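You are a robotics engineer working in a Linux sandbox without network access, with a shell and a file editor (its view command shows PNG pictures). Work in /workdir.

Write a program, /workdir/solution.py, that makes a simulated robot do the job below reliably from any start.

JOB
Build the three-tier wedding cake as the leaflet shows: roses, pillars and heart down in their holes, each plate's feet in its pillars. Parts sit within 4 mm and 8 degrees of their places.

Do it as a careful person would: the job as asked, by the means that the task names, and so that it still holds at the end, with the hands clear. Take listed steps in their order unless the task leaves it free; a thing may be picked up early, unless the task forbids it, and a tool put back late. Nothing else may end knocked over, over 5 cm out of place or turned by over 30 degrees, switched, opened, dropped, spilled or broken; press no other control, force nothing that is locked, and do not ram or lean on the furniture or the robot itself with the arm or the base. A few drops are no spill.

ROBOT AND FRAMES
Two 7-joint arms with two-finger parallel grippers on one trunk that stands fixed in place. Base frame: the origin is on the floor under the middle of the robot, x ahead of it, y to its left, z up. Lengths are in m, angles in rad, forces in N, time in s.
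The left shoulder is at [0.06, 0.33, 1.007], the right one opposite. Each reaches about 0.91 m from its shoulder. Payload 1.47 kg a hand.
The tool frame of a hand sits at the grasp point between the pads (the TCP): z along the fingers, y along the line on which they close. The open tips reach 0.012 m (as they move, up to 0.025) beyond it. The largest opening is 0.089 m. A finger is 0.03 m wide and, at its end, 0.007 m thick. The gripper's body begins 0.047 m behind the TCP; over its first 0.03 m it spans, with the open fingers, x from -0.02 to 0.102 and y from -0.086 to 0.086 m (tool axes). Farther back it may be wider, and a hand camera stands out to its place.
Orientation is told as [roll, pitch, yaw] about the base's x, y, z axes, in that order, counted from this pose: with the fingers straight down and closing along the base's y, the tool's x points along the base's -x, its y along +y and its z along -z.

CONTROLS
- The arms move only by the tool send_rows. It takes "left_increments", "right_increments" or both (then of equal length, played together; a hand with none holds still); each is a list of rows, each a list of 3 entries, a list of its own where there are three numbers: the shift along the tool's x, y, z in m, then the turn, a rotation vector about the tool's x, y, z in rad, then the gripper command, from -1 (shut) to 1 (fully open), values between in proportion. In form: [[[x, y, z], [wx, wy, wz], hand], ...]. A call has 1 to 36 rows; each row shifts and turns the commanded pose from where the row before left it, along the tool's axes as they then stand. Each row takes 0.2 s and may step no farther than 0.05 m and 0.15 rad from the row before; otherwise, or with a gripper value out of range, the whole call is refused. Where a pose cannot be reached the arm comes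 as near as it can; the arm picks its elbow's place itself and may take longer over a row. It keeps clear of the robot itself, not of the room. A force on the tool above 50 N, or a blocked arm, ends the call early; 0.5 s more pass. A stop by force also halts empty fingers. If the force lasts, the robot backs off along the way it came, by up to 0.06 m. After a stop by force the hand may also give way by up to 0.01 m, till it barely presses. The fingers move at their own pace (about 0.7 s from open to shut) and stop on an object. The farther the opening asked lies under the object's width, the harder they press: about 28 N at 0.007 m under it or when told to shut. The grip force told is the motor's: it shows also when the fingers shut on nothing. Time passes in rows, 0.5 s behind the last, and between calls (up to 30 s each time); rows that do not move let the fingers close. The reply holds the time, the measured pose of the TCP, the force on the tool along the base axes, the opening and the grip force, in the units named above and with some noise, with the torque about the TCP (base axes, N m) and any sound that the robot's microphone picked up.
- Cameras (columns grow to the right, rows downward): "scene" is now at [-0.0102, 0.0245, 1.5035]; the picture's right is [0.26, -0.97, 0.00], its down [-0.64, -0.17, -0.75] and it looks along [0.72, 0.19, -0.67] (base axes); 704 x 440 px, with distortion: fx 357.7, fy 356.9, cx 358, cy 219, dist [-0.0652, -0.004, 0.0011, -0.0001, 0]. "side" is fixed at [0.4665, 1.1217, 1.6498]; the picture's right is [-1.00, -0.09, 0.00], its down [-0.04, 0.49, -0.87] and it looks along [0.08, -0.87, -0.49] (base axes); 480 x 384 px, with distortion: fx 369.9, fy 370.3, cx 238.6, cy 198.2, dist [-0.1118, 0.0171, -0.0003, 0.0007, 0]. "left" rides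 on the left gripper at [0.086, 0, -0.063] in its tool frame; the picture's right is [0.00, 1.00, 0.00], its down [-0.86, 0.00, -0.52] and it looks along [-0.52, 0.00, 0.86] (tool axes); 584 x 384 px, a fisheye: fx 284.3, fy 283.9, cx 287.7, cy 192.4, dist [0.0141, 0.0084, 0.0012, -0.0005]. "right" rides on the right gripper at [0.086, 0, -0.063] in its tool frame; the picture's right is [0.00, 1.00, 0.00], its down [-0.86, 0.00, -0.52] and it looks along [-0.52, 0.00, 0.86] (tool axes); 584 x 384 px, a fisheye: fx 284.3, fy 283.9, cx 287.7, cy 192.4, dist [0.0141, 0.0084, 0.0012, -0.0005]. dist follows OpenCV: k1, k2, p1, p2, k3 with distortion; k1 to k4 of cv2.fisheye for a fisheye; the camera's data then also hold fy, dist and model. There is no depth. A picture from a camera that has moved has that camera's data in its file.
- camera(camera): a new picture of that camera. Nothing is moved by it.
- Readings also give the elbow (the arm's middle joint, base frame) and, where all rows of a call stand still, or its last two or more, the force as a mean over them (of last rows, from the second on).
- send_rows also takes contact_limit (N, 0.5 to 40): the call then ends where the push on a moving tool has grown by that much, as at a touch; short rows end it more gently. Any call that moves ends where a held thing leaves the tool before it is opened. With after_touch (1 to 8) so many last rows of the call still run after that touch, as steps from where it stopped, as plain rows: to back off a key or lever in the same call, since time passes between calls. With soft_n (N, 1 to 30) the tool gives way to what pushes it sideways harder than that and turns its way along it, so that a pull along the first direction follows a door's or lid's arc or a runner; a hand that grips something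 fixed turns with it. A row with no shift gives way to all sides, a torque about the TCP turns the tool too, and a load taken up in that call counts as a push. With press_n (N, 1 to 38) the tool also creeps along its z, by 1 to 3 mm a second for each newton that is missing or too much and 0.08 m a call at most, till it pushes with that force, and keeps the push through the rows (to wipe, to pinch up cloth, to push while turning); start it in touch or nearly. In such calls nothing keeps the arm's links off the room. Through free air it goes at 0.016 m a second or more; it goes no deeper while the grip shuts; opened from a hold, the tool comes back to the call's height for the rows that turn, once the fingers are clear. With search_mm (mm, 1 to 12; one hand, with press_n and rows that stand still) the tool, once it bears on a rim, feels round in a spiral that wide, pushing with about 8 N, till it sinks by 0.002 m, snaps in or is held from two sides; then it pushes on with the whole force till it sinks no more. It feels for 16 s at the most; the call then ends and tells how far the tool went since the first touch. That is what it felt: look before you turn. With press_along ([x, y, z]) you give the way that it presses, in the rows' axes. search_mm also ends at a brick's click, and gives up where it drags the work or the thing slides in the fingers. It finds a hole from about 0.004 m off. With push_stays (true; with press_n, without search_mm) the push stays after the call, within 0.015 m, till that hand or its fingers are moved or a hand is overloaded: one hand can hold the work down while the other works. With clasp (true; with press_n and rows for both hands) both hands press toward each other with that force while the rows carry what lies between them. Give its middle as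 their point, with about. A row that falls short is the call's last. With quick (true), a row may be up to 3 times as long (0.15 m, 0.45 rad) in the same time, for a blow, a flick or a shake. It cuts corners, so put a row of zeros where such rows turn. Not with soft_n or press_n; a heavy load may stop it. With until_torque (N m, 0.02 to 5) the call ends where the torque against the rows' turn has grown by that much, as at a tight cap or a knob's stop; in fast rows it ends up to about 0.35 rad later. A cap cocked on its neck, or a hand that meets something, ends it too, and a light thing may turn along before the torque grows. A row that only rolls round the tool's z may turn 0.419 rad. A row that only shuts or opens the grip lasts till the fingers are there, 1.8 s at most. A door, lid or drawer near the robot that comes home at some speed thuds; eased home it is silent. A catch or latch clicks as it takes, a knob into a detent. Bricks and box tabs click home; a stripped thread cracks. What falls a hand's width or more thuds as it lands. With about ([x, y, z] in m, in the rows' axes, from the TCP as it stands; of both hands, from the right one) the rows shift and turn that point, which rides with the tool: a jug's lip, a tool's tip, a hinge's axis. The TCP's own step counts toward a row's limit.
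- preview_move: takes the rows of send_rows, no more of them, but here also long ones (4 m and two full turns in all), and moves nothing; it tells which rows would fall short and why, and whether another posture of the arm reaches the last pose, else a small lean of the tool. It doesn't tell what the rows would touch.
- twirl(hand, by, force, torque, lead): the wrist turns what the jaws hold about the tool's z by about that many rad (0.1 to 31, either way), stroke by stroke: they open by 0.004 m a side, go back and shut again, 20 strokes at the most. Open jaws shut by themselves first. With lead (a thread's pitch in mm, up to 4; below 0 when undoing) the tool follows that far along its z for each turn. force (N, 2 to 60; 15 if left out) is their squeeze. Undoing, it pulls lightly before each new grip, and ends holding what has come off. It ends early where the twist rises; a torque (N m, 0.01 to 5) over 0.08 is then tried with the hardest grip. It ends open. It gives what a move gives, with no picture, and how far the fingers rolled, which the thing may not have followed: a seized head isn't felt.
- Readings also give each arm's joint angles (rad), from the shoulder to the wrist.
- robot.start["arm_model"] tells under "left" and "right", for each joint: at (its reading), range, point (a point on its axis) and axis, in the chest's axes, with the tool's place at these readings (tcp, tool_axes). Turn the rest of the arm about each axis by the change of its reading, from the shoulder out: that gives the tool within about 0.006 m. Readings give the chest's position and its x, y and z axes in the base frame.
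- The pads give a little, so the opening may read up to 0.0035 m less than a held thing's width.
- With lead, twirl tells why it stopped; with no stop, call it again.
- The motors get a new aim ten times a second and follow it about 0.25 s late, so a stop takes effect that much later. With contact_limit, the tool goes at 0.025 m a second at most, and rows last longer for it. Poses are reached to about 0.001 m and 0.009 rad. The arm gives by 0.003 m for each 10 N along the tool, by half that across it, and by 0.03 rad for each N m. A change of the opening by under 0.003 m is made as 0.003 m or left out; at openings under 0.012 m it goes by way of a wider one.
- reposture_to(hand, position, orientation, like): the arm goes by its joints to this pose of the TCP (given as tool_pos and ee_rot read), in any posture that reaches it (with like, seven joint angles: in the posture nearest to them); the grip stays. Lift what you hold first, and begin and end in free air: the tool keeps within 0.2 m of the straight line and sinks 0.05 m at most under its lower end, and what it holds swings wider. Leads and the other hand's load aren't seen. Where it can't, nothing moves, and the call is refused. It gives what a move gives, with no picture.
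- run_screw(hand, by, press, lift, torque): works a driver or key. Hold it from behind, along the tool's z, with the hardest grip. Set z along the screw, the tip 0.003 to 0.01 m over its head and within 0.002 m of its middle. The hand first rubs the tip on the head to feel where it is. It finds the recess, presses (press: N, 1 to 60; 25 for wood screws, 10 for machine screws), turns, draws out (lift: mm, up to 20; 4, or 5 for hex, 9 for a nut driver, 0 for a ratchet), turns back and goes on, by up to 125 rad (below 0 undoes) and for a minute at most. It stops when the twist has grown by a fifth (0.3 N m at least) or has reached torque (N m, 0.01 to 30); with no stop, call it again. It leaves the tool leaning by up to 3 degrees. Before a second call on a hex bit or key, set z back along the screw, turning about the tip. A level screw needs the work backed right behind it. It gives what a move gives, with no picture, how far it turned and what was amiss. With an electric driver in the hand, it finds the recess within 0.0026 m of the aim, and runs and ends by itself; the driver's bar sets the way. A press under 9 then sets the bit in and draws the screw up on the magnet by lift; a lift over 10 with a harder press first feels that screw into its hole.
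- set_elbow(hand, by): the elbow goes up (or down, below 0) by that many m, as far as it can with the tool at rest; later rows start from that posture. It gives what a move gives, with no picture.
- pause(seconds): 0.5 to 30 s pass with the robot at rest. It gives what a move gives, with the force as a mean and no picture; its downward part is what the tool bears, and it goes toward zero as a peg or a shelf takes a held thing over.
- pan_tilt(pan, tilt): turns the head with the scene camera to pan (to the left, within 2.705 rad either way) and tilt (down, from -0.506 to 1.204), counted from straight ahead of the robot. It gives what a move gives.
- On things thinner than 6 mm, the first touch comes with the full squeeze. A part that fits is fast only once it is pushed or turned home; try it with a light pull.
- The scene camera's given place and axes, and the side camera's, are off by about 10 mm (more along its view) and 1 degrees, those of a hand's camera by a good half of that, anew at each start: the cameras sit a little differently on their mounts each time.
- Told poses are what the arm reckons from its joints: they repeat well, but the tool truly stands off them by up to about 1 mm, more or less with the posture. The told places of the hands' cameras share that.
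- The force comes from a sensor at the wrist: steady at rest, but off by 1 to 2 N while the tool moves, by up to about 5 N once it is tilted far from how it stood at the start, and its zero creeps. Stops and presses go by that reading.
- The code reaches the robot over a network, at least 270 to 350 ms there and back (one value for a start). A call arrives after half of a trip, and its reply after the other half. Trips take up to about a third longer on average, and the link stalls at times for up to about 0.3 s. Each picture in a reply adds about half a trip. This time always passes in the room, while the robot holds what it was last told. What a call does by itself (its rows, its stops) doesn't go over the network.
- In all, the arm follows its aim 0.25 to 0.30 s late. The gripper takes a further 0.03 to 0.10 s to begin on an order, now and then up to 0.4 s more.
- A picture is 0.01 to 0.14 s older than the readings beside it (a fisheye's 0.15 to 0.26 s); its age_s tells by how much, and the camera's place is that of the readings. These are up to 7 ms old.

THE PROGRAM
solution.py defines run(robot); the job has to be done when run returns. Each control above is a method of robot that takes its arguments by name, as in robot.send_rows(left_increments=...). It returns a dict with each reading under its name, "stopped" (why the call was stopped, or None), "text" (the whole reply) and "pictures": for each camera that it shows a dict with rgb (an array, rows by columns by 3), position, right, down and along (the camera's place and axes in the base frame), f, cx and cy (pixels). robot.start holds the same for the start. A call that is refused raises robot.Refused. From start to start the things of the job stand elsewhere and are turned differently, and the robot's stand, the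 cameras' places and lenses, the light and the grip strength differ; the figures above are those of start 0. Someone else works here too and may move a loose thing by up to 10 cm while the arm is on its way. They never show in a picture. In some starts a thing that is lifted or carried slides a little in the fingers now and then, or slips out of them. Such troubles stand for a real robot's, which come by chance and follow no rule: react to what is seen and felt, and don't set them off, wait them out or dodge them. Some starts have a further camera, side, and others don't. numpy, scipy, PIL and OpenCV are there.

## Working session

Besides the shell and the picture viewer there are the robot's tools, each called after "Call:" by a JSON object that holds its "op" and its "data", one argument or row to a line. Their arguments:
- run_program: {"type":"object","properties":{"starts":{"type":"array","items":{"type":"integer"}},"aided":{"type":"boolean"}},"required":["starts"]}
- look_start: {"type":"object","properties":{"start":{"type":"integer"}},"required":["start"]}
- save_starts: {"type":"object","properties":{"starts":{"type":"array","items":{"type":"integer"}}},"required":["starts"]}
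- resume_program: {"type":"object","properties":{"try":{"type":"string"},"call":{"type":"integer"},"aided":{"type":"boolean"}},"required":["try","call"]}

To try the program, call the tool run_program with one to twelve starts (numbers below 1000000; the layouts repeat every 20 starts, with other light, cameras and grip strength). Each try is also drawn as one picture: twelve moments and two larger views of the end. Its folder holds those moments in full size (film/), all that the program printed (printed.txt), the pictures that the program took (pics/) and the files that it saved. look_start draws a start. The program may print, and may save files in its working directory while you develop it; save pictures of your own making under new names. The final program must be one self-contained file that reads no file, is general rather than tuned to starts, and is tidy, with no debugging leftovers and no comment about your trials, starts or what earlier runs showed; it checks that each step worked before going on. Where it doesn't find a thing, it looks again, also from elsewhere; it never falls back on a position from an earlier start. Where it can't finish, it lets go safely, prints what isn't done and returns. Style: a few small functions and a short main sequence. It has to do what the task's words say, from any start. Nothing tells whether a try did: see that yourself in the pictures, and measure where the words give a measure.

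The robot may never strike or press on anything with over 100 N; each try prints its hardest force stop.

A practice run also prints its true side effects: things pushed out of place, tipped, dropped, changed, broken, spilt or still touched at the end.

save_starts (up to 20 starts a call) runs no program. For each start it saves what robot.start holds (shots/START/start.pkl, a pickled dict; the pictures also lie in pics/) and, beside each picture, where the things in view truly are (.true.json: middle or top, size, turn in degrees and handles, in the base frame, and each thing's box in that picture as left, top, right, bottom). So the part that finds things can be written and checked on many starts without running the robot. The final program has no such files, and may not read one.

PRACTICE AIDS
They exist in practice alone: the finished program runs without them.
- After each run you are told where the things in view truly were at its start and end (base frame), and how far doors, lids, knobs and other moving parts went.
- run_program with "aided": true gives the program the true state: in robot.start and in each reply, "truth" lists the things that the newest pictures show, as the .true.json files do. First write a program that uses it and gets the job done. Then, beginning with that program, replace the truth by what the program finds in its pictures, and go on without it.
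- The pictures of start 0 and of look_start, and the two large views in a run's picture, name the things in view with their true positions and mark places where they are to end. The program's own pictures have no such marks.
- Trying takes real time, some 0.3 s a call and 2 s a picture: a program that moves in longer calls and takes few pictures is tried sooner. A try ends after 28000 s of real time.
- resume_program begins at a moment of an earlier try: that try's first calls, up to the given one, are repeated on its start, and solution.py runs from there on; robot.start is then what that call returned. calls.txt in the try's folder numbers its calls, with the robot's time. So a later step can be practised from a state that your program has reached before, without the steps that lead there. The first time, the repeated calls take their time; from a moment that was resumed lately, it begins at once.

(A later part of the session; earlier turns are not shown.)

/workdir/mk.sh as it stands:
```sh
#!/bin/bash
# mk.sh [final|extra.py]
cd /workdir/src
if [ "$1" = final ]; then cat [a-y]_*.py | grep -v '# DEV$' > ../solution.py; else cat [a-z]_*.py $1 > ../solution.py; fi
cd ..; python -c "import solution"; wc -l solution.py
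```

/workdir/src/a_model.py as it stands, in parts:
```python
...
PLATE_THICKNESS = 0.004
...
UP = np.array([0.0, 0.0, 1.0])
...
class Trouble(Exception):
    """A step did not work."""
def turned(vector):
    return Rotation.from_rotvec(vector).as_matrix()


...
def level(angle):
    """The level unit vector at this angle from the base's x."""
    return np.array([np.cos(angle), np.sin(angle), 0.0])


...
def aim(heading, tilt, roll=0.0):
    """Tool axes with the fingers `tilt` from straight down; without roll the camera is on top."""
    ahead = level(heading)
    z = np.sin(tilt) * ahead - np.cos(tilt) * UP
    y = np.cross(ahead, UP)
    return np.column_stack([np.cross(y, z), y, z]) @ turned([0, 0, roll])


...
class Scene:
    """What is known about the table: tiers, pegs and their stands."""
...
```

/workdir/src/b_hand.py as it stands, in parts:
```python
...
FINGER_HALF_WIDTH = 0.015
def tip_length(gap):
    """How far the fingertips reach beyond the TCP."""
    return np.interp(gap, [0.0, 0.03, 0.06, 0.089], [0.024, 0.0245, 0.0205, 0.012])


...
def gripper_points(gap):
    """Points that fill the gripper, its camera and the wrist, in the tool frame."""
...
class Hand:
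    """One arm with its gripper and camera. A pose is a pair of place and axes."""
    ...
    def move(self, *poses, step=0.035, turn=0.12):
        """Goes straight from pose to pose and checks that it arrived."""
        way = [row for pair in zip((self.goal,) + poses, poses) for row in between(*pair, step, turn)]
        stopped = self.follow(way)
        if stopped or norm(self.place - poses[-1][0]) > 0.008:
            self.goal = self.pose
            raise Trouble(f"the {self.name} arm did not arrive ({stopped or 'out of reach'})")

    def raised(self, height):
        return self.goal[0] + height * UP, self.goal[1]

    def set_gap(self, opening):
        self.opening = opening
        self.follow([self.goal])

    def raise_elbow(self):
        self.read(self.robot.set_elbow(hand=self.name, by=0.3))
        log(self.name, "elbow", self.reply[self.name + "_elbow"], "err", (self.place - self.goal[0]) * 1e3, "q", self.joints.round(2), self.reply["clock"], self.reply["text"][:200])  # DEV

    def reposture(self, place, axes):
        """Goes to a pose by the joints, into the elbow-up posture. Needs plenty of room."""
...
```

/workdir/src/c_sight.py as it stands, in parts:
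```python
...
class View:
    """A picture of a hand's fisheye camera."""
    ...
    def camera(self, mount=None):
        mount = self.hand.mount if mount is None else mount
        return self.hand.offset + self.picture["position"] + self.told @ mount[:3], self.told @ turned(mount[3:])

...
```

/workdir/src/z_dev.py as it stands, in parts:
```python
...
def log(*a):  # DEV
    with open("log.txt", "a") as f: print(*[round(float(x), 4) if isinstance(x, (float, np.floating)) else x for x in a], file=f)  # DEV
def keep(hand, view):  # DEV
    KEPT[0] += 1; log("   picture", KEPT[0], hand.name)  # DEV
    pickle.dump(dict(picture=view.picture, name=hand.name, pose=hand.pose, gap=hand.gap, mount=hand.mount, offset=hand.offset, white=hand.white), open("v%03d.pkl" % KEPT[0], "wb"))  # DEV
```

View /workdir/dev/m.png

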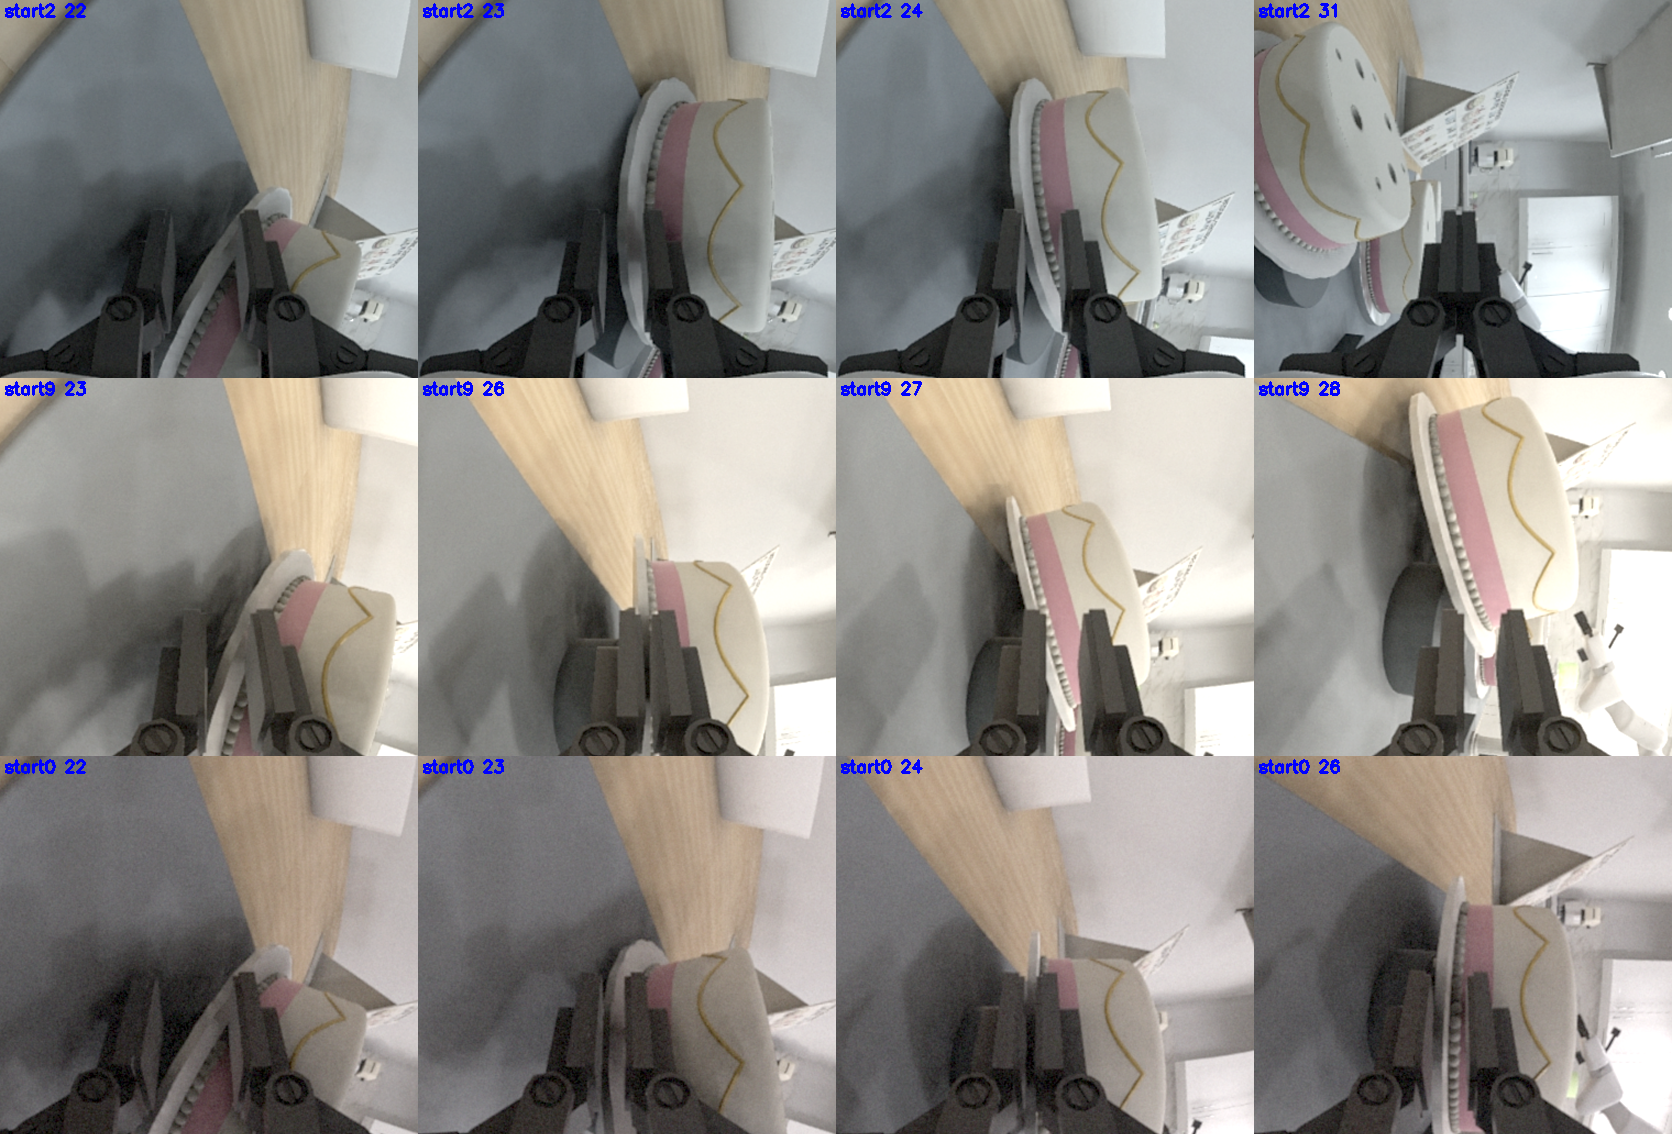

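```bash
cd /workdir; cat > src/x3.py <<'EOF'

import os, re
from scipy.optimize import brentq
def truth(hand, label):
    reply = hand.robot.camera(camera=hand.name)
    keep(hand, View(reply["pictures"][hand.name], hand))
    t = [t for t in reply["truth"] if t["name"].startswith("middle")]
    if not t:
        t = [t for t in hand.robot.camera(camera="scene")["truth"] if t["name"].startswith("middle")]
    t = t[0]
    c = np.array(t["centre"]); q = hand.axes.T @ (c - hand.place)
    log("TRUTH", label, c, t["yaw"], t["tilt"], "in tool", q, "gap", hand.gap, "rC", round(1e3 * np.hypot(q[0] + 0.015, q[2] - 0.024), 1), "grip", hand.reply["left_grasp_force"], hand.force)
    return c, t

def rim_pose2(hand, rim, axes, gap, bite, under=0.0):
    return rim - axes @ [-FINGER_HALF_WIDTH, hand.side * (under - gap / 2), tip_length(gap) - bite], axes

def attempt(hand, home, d, rho, alpha, over=0.002, ride=0.0, swing=0, heading=32):
    c, t = truth(hand, "before")
    if t["tilt"] > 2: raise Trouble("tilted")
    base = np.r_[c[:2], 0.763]
    heading, roll = -radians(heading), -np.pi / 2
    steep = aim(heading, radians(90 - alpha), roll - radians(rho))
    side = level(heading - np.pi / 2)
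    gap = (0.0065 - d * steep[2, 2] + 0.0146 * np.sin(radians(rho))) / steep[2, 1]
    def rim_at(slant): return base - 0.085 * level(heading - slant)
    def room(slant): return norm((rim_at(slant) + steep @ [0, gap, d] - base)[:2]) - 0.0704
    slant = brentq(room, 0.5, 1.3)
    inward, rim = level(heading - slant), rim_at(slant)
    hand.opening = gap
    out = rim_pose2(hand, rim - 0.025 * side, steep, gap, d, 0.0008)
    low = (out[0] + gripper_points(gap) @ steep.T)[:, 2].min()
    log("ATTEMPT", dict(d=d, rho=rho, alpha=alpha, over=over, ride=ride, swing=swing), "gap", gap, "slant", np.degrees(slant), "mat clearance", (low - 0.738) * 1e3)
    hand.move((out[0] + 0.1 * UP, out[1]))
    hand.raise_elbow()
    hand.move(out, step=0.015)
    rim = rim + over * side
    hand.move(rim_pose2(hand, rim, steep, gap, d, 0.0008), step=0.003)
    truth(hand, "in")
    span = 0.122
    def lifted(lift, pitch, gap, swing=0, rho=0, d=d, back=0):
        tipped = turned(np.cross(UP, inward) * np.arcsin(lift / span))
        at = rim + span * (inward - tipped @ inward) + back * level(heading)
        return rim_pose2(hand, at, tipped @ aim(heading - radians(swing), radians(90 - pitch), roll - radians(rho)), gap, d)
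    if ride:
        hand.move(lifted(ride, alpha - 1.35e3 * ride, gap, rho=rho), step=0.002, turn=0.03)
        truth(hand, "ride")
    hand.set_gap(0.0)
    truth(hand, "shut")
    hand.move(lifted(0.026, 0, PLATE_THICKNESS), step=0.004, turn=0.04)
    truth(hand, "tipped")
    if swing:
        hand.opening = 0.012
        hand.move(lifted(0.024, 3, 0.012, 0, 4, d - 0.004, 0.004), step=0.002, turn=0.03)
        hand.move(*[lifted(0.024, 3, 0.012, s, 4, d - 0.004, 0.004) for s in np.linspace(0, swing, 4)[1:]], step=0.003, turn=0.04)
        truth(hand, "swung")
        hand.set_gap(0.0)
    flat = aim(heading - radians(swing), np.pi / 2, roll)
    place, _ = rim_pose2(hand, rim, flat, PLATE_THICKNESS, d)
    hand.move((place + 0.05 * UP, flat), step=0.004, turn=0.04)
    c, t = truth(hand, "LIFTED")
    shift = (home - c) * [1, 1, 0] - 0.003 * inward
    hand.move((place + 0.05 * UP + shift, flat), step=0.004)
    rim = rim + shift
    hand.move(lifted(0.026, 0, PLATE_THICKNESS, swing), step=0.004, turn=0.04)
    hand.opening = gap
    hand.move(lifted(0.024, 3, gap, swing), lifted(0.0, 33, gap, swing), step=0.004, turn=0.05)
    hand.move((hand.goal[0] - 0.03 * inward, hand.goal[1]), step=0.006)
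    hand.move(hand.raised(0.1))

LIST = [dict(d=0.031, rho=0, alpha=34), dict(d=0.028, rho=6, alpha=33), dict(d=0.025, rho=12, alpha=33), dict(d=0.021, rho=18, alpha=33),
        dict(d=0.028, rho=6, alpha=33, over=0.007, ride=0.008), dict(d=0.031, rho=0, alpha=34, swing=12)]

def run(robot):
    scene = Scene(); scene.mat = 0.738
    hand = Hand(robot, "left", scene)
    hand.set_gap(0.0)
    hand.reposture(np.array([0.6, 0.42, 0.97]), aim(0.0, radians(57)))
    home, _ = truth(hand, "home")
    n = int(re.search(r"start(\d+)", os.getcwd()).group(1))
    try:
        for v in LIST[::-1] if n in (3, 9) else LIST:
            attempt(hand, home, **v)
    except Trouble as e:
        log("TROUBLE", e)
EOF
./mk.sh x3.py
```

```text
1096 solution.py
```

Call:
{"op": "run_program", "data": {
  "starts": [0,3,9],
  "aided": true
}}

```text
start 0: the program ran to its end; ended at 193 s after 111 calls; force stops 0; side effects: none; picture: runs/016_start0/film.png
truly, at the start (base frame, m): bottom cake tier middle [0.777, 0.056, 0.779], turned -90.0 degrees; pink sugar rose middle [0.626, -0.348, 0.762], turned -90.0 degrees; pink sugar rose middle [0.626, -0.288, 0.762], turned -90.0 degrees; pink sugar rose middle [0.626, -0.228, 0.762], turned -90.0 degrees; pink sugar rose middle [0.627, -0.168, 0.762], turned -90.0 degrees; large red sugar rose middle [0.627, -0.108, 0.765], turned -90.0 degrees; long pillar middle [0.683, 0.232, 0.783], turned -90.0 degrees; long pillar middle [0.683, 0.294, 0.783], turned -90.0 degrees; long pillar middle [0.683, 0.356, 0.783], turned -90.0 degrees; long pillar middle [0.683, 0.418, 0.783], turned -90.0 degrees; middle cake tier middle [0.823, 0.321, 0.79], turned -90.0 degrees; small yellow sugar rose middle [0.696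, -0.348, 0.76], turned -90.0 degrees; small yellow sugar rose middle [0.696, -0.288, 0.76], turned -90.0 degrees; small yellow sugar rose middle [0.696, -0.228, 0.76], turned -90.0 degrees; small yellow sugar rose middle [0.697, -0.168, 0.76], turned -90.0 degrees; short pillar middle [0.618, 0.232, 0.773], turned -90.0 degrees
truly, at the end (base frame, m): bottom cake tier middle [0.777, 0.056, 0.779], turned -90.0 degrees; pink sugar rose middle [0.626, -0.348, 0.762], turned -90.0 degrees; pink sugar rose middle [0.626, -0.288, 0.762], turned -90.0 degrees; pink sugar rose middle [0.626, -0.228, 0.762], turned -90.0 degrees; pink sugar rose middle [0.627, -0.168, 0.762], turned -90.0 degrees; large red sugar rose middle [0.627, -0.108, 0.765], turned -90.0 degrees; long pillar middle [0.683, 0.232, 0.783], turned -90.0 degrees; long pillar middle [0.683, 0.294, 0.783], turned -90.0 degrees; long pillar middle [0.683, 0.356, 0.783], turned -90.0 degrees; long pillar middle [0.665, 0.452, 0.766], turned -3.0 degrees; middle cake tier middle [0.821, 0.319, 0.79], turned -68.0 degrees; small yellow sugar rose middle [0.696, -0.348, 0.76], turned -90.0 degrees; small yellow sugar rose middle [0.696, -0.288, 0.76], turned -90.0 degrees; small yellow sugar rose middle [0.696, -0.228, 0.76], turned -90.0 degrees; small yellow sugar rose middle [0.697, -0.168, 0.76], turned -90.0 degrees; short pillar middle [0.618, 0.232, 0.773], turned -90.0 degrees

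start 3: the program ran to its end; ended at 88 s after 52 calls; force stops 0; side effects: pillar long is still touched; tier middle is still touched; picture: runs/016_start3/film.png
truly, at the start (base frame, m): bottom cake tier middle [0.776, 0.03, 0.779], turned -92.0 degrees; pink sugar rose middle [0.614, -0.37, 0.762], turned -92.0 degrees; pink sugar rose middle [0.615, -0.31, 0.762], turned -92.0 degrees; pink sugar rose middle [0.617, -0.25, 0.762], turned -92.0 degrees; pink sugar rose middle [0.619, -0.19, 0.762], turned -92.0 degrees; large red sugar rose middle [0.621, -0.13, 0.765], turned -92.0 degrees; long pillar middle [0.686, 0.208, 0.783], turned -92.0 degrees; long pillar middle [0.688, 0.27, 0.783], turned -92.0 degrees; long pillar middle [0.69, 0.332, 0.783], turned -92.0 degrees; long pillar middle [0.692, 0.394, 0.783], turned -92.0 degrees; middle cake tier middle [0.829, 0.294, 0.79], turned -92.0 degrees; small yellow sugar rose middle [0.684, -0.372, 0.76], turned -92.0 degrees; small yellow sugar rose middle [0.685, -0.312, 0.76], turned -92.0 degrees; small yellow sugar rose middle [0.687, -0.252, 0.76], turned -92.0 degrees; small yellow sugar rose middle [0.689, -0.192, 0.76], turned -92.0 degrees; short pillar middle [0.621, 0.21, 0.773], turned -92.0 degrees
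truly, at the end (base frame, m): bottom cake tier middle [0.776, 0.03, 0.779], turned -92.0 degrees; pink sugar rose middle [0.614, -0.37, 0.762], turned -92.0 degrees; pink sugar rose middle [0.615, -0.31, 0.762], turned -92.0 degrees; pink sugar rose middle [0.617, -0.25, 0.762], turned -92.0 degrees; pink sugar rose middle [0.619, -0.19, 0.762], turned -92.0 degrees; large red sugar rose middle [0.621, -0.13, 0.765], turned -92.0 degrees; long pillar middle [0.686, 0.208, 0.783], turned -92.0 degrees; long pillar middle [0.688, 0.27, 0.783], turned -92.0 degrees; long pillar middle [0.69, 0.332, 0.783], turned -92.0 degrees; long pillar middle [0.689, 0.393, 0.784], turned -97.0 degrees; middle cake tier middle [0.841, 0.274, 0.82], turned -79.0 degrees; small yellow sugar rose middle [0.684, -0.372, 0.76], turned -92.0 degrees; small yellow sugar rose middle [0.685, -0.312, 0.76], turned -92.0 degrees; small yellow sugar rose middle [0.687, -0.252, 0.76], turned -92.0 degrees; small yellow sugar rose middle [0.689, -0.192, 0.76], turned -92.0 degrees; short pillar middle [0.621, 0.21, 0.773], turned -92.0 degrees

start 9: the program ran to its end; ended at 90 s after 52 calls; force stops 0; side effects: pillar long is still touched; tier middle is still touched; picture: runs/016_start9/film.png
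truly, at the start (base frame, m): bottom cake tier middle [0.782, 0.03, 0.779], turned -91.0 degrees; pink sugar rose middle [0.624, -0.372, 0.762], turned -91.0 degrees; pink sugar rose middle [0.625, -0.312, 0.762], turned -91.0 degrees; pink sugar rose middle [0.626, -0.252, 0.762], turned -91.0 degrees; pink sugar rose middle [0.628, -0.192, 0.762], turned -91.0 degrees; large red sugar rose middle [0.629, -0.132, 0.765], turned -91.0 degrees; long pillar middle [0.691, 0.207, 0.783], turned -91.0 degrees; long pillar middle [0.692, 0.269, 0.783], turned -91.0 degrees; long pillar middle [0.693, 0.331, 0.783], turned -91.0 degrees; long pillar middle [0.695, 0.393, 0.783], turned -91.0 degrees; middle cake tier middle [0.833, 0.294, 0.79], turned -91.0 degrees; small yellow sugar rose middle [0.694, -0.373, 0.76], turned -91.0 degrees; small yellow sugar rose middle [0.695, -0.313, 0.76], turned -91.0 degrees; small yellow sugar rose middle [0.696, -0.253, 0.76], turned -91.0 degrees; small yellow sugar rose middle [0.698, -0.193, 0.76], turned -91.0 degrees; short pillar middle [0.626, 0.208, 0.773], turned -91.0 degrees
truly, at the end (base frame, m): bottom cake tier middle [0.782, 0.03, 0.779], turned -91.0 degrees; pink sugar rose middle [0.624, -0.372, 0.762], turned -91.0 degrees; pink sugar rose middle [0.625, -0.312, 0.762], turned -91.0 degrees; pink sugar rose middle [0.626, -0.252, 0.762], turned -91.0 degrees; pink sugar rose middle [0.628, -0.192, 0.762], turned -91.0 degrees; large red sugar rose middle [0.629, -0.132, 0.765], turned -91.0 degrees; long pillar middle [0.691, 0.207, 0.783], turned -91.0 degrees; long pillar middle [0.692, 0.269, 0.783], turned -91.0 degrees; long pillar middle [0.693, 0.331, 0.783], turned -91.0 degrees; long pillar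 middle [0.692, 0.392, 0.784], turned -89.0 degrees; middle cake tier middle [0.845, 0.279, 0.818], turned -77.0 degrees; small yellow sugar rose middle [0.694, -0.373, 0.76], turned -91.0 degrees; small yellow sugar rose middle [0.695, -0.313, 0.76], turned -91.0 degrees; small yellow sugar rose middle [0.696, -0.253, 0.76], turned -91.0 degrees; small yellow sugar rose middle [0.698, -0.193, 0.76], turned -91.0 degrees; short pillar middle [0.626, 0.208, 0.773], turned -91.0 degrees
```

```bash
cd /workdir; for s in 0 3 9; do echo "== $s"; grep -E 'ATTEMPT|TRUTH|TROUBLE' runs/016_start$s/log.txt | grep -v -E 'home|before' | sed 's/TRUTH //; s/in tool //; s/ 0\./ ./g' | cut -c1-170; done
```

```text
== 0
ATTEMPT {'d': .031, 'rho': 0, 'alpha': 34, 'over': .002, 'ride': .0, 'swing': 0} gap .0288 slant 55.5833 mat clearance 1.1432
in [0.822 .32  .79 ] -90.0 0 [-0.0849  .0348  .0181] gap .0288 rC 70.2 grip .1 [-0.2  2.1  .1]
shut [0.846 .319 .806] -86.0 33 [-0.0747  .0533  .0284] gap .0083 rC 59.9 grip 27.4 [1.  1.6 4.6]
tipped [0.824 .311 .796] -86.0 12 [-0.0859  .0244  .0436] gap .0038 rC 73.5 grip 26.3 [-0.9  1.2 -0.3]
LIFTED [0.824 .316 .837] -86.0 1 [-0.0874  .0217  .044 ] gap .0038 rC 75.1 grip 26.1 [-0.7  2.3 -2.5]
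ATTEMPT {'d': .028, 'rho': 6, 'alpha': 33, 'over': .002, 'ride': .0, 'swing': 0} gap .0279 slant 50.7547 mat clearance -0.3317
in [0.822 .319 .79 ] -85.0 0 [-0.0851  .0306  .0273] gap .0288 rC 70.2 grip .0 [-0.1  2.1 -0.2]
shut [0.846 .321 .806] -80.0 33 [-0.0749  .0499  .0367] gap .008 rC 61.2 grip 28.2 [1.3 2.4 4.4]
tipped [0.821 .31  .797] -84.0 12 [-0.0837  .0247  .0495] gap .0038 rC 73.2 grip 25.5 [-0.5  1.1 -0.9]
LIFTED [0.819 .315 .838] -84.0 1 [-0.0846  .0221  .0497] gap .0038 rC 74.2 grip 26.4 [-0.6  2.2 -2.5]
ATTEMPT {'d': .025, 'rho': 12, 'alpha': 33, 'over': .002, 'ride': .0, 'swing': 0} gap .0282 slant 45.261 mat clearance -0.5959
in [0.823 .319 .79 ] -83.0 0 [-0.0854  .0271  .0353] gap .0282 rC 71.3 grip .0 [-0.4  2.2 -0.1]
shut [0.845 .322 .807] -80.0 34 [-0.0771  .0447  .0434] gap .007 rC 65.0 grip 27.9 [1.9 2.3 5.6]
tipped [0.819 .309 .797] -84.0 13 [-0.0805  .0245  .0562] gap .0038 rC 73.0 grip 26.3 [-0.6  1.1 -1.1]
LIFTED [0.819 .315 .838] -83.0 1 [-0.0809  .022   .0578] gap .0038 rC 74.0 grip 26.1 [-0.4  2.4 -2.6]
ATTEMPT {'d': .021, 'rho': 18, 'alpha': 33, 'over': .002, 'ride': .0, 'swing': 0} gap .0281 slant 38.269 mat clearance -0.4338
in [0.822 .316 .79 ] -82.0 0 [-0.083   .0251  .0441] gap .0282 rC 70.9 grip .4 [-0.2  2.  -0.1]
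shut [0.847 .322 .806] -75.0 32 [-0.0728  .0446  .0533] gap .0077 rC 64.8 grip 28.0 [1.5 2.2 4.6]
tipped [0.823 .306 .796] -79.0 13 [-0.0724  .0239  .0696] gap .0038 rC 73.3 grip 26.2 [-0.3  1.3 -1. ]
LIFTED [0.821 .311 .838] -79.0 1 [-0.0727  .022   .0706] gap .0038 rC 74.2 grip 26.8 [-0.4  2.2 -2.2]
ATTEMPT {'d': .028, 'rho': 6, 'alpha': 33, 'over': .007, 'ride': .008, 'swing': 0} gap .0279 slant 50.7547 mat clearance -0.3317
in [0.822 .312 .79 ] -77.0 0 [-0.0855  .0303  .0281] gap .0282 rC 70.6 grip .1 [0.2 2.7 .4]
ride [0.824 .309 .792] -75.0 4 [-0.0841  .0234  .0392] gap .0282 rC 70.8 grip .1 [-0.5  1.8 -0.7]
shut [0.841 .306 .799] -73.0 22 [-0.0808  .0308  .0519] gap .0048 rC 71.5 grip 27.6 [0.6 2.1 3.7]
tipped [0.825 .302 .795] -73.0 13 [-0.082   .0236  .0538] gap .0038 rC 73.3 grip 25.8 [-0.7  1.8 -1.3]
LIFTED [0.824 .308 .839] -73.0 1 [-0.0819  .0225  .0541] gap .0038 rC 73.4 grip 26.6 [-0.8  2.4 -2. ]
ATTEMPT {'d': .031, 'rho': 0, 'alpha': 34, 'over': .002, 'ride': .0, 'swing': 12} gap .0288 slant 55.5833 mat clearance 1.1432
in [0.823 .316 .79 ] -73.0 0 [-0.0849  .0341  .018 ] gap .0282 rC 70.1 grip .0 [-0.2  1.7 -0.4]
shut [0.846 .315 .805] -72.0 32 [-0.0753  .0506  .0288] gap .008 rC 60.4 grip 28.2 [2.2 1.5 4.1]
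tipped [0.823 .308 .797] -70.0 13 [-0.0871  .0245  .0413] gap .0038 rC 74.2 grip 25.9 [-0.4  1.7 -1.4]
swung [0.821 .305 .796] -70.0 12 [-0.082   .0163  .0552] gap .0122 rC 73.9 grip .2 [-0.6  2.1  .7]
LIFTED [0.823 .309 .838] -69.0 2 [-0.0792  .022   .0586] gap .0038 rC 72.9 grip 26.4 [-0.7  2.3 -2.2]
== 3
ATTEMPT {'d': .031, 'rho': 0, 'alpha': 34, 'over': .002, 'ride': .0, 'swing': 12} gap .0288 slant 55.5833 mat clearance 1.1432
in [0.828 .292 .79 ] -92.0 0 [-0.0856  .0353  .0185] gap .0288 rC 70.8 grip .0 [-0.8 -1.6  .6]
shut [0.852 .292 .806] -87.0 33 [-0.0748  .0535  .0288] gap .0079 rC 60.0 grip 27.8 [-0.3 -0.7  5.6]
tipped [0.83  .283 .797] -88.0 12 [-0.0864  .0256  .0436] gap .0041 rC 74.1 grip 26.0 [-1.2 -3.6 -0.5]
swung [0.83  .28  .795] -87.0 11 [-0.0804  .0189  .0584] gap .012 rC 73.9 grip .2 [-0.6 -3.1  . ]
LIFTED [0.831 .285 .839] -86.0 1 [-0.0771  .0233  .0615] gap .0043 rC 72.6 grip 26.1 [-0.4 -4.  -3. ]
ATTEMPT {'d': .028, 'rho': 6, 'alpha': 33, 'over': .007, 'ride': .008, 'swing': 0} gap .0279 slant 50.7547 mat clearance -0.3317
in [0.824 .287 .79 ] -85.0 0 [-0.0855  .0309  .0273] gap .0288 rC 70.6 grip .1 [-0.4 -0.6  .8]
ride [0.827 .283 .791] -84.0 3 [-0.0851  .0243  .0394] gap .0281 rC 71.8 grip .2 [-1.4 -2.4  .2]
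shut [0.845 .28  .8  ] -82.0 21 [-0.0805  .0331  .0529] gap .0053 rC 71.5 grip 27.2 [-0.4 -1.4  4.7]
tipped [0.829 .275 .796] -82.0 13 [-0.0824  .0245  .0551] gap .0041 rC 74.2 grip 25.5 [ 1.5 -4.1  1.2]
LIFTED [0.828 .282 .837] -82.0 2 [-0.0812  .0241  .0562] gap .0041 rC 73.6 grip 26.1 [-0.4 -3.1 -2.3]
ATTEMPT {'d': .021, 'rho': 18, 'alpha': 33, 'over': .002, 'ride': .0, 'swing': 0} gap .0281 slant 38.269 mat clearance -0.4338
in [0.828 .289 .79 ] -81.0 0 [-0.0832  .0269  .0461] gap .0281 rC 71.6 grip .2 [-0.9 -0.9  .8]
shut [0.852 .298 .807] -74.0 33 [-0.0714  .0484  .0522] gap .0079 rC 63.0 grip 27.5 [ .5 -1.3  5. ]
TROUBLE the left arm did not arrive (out of reach)
== 9
ATTEMPT {'d': .031, 'rho': 0, 'alpha': 34, 'over': .002, 'ride': .0, 'swing': 12} gap .0288 slant 55.5833 mat clearance 1.1432
in [0.832 .293 .79 ] -91.0 0 [-0.0851  .0349  .018 ] gap .0288 rC 70.4 grip .1 [1.7 1.3 .1]
shut [0.855 .293 .806] -86.0 33 [-0.0743  .0529  .0274] gap .0084 rC 59.4 grip 23.8 [2.5 1.  5. ]
tipped [0.834 .284 .797] -86.0 12 [-0.0865  .0248  .0433] gap .0039 rC 74.0 grip 22.3 [ 1.6  .2 -0.4]
swung [0.835 .281 .795] -86.0 11 [-0.0787  .0191  .0591] gap .012 rC 72.7 grip .1 [1.7 1.  .2]
LIFTED [0.835 .286 .839] -85.0 1 [-0.0765  .0232  .0607] gap .0039 rC 71.6 grip 22.0 [ 1.4  .8 -2.4]
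ATTEMPT {'d': .028, 'rho': 6, 'alpha': 33, 'over': .007, 'ride': .008, 'swing': 0} gap .0279 slant 50.7547 mat clearance -0.3317
in [0.829 .286 .79 ] -84.0 0 [-0.085   .0322  .0282] gap .0288 rC 70.1 grip .0 [1.7 2.1 .4]
ride [0.833 .281 .791] -83.0 2 [-0.0842  .0257  .0414] gap .0283 rC 71.3 grip .2 [ 1.6  .9 -0.5]
shut [0.851 .279 .799] -80.0 21 [-0.0793  .0335  .0541] gap .0053 rC 71.0 grip 22.7 [2.7 1.1 3.7]
tipped [0.836 .274 .795] -81.0 13 [-0.0809  .0236  .0587] gap .0039 rC 74.4 grip 22.6 [1.9 .8 .2]
LIFTED [0.835 .279 .837] -81.0 2 [-0.0816  .0221  .0591] gap .0045 rC 75.3 grip 21.7 [ 1.4  1.  -2.2]
ATTEMPT {'d': .021, 'rho': 18, 'alpha': 33, 'over': .002, 'ride': .0, 'swing': 0} gap .0281 slant 38.269 mat clearance -0.4338
in [0.832 .294 .79 ] -79.0 0 [-0.0829  .0265  .0455] gap .028 rC 71.3 grip .3 [1.3 1.7 .7]
shut [0.854 .3   .805] -73.0 31 [-0.0733  .0457  .0527] gap .0081 rC 64.9 grip 23.8 [2.7 1.4 4.2]
TROUBLE the left arm did not arrive (out of reach)
```

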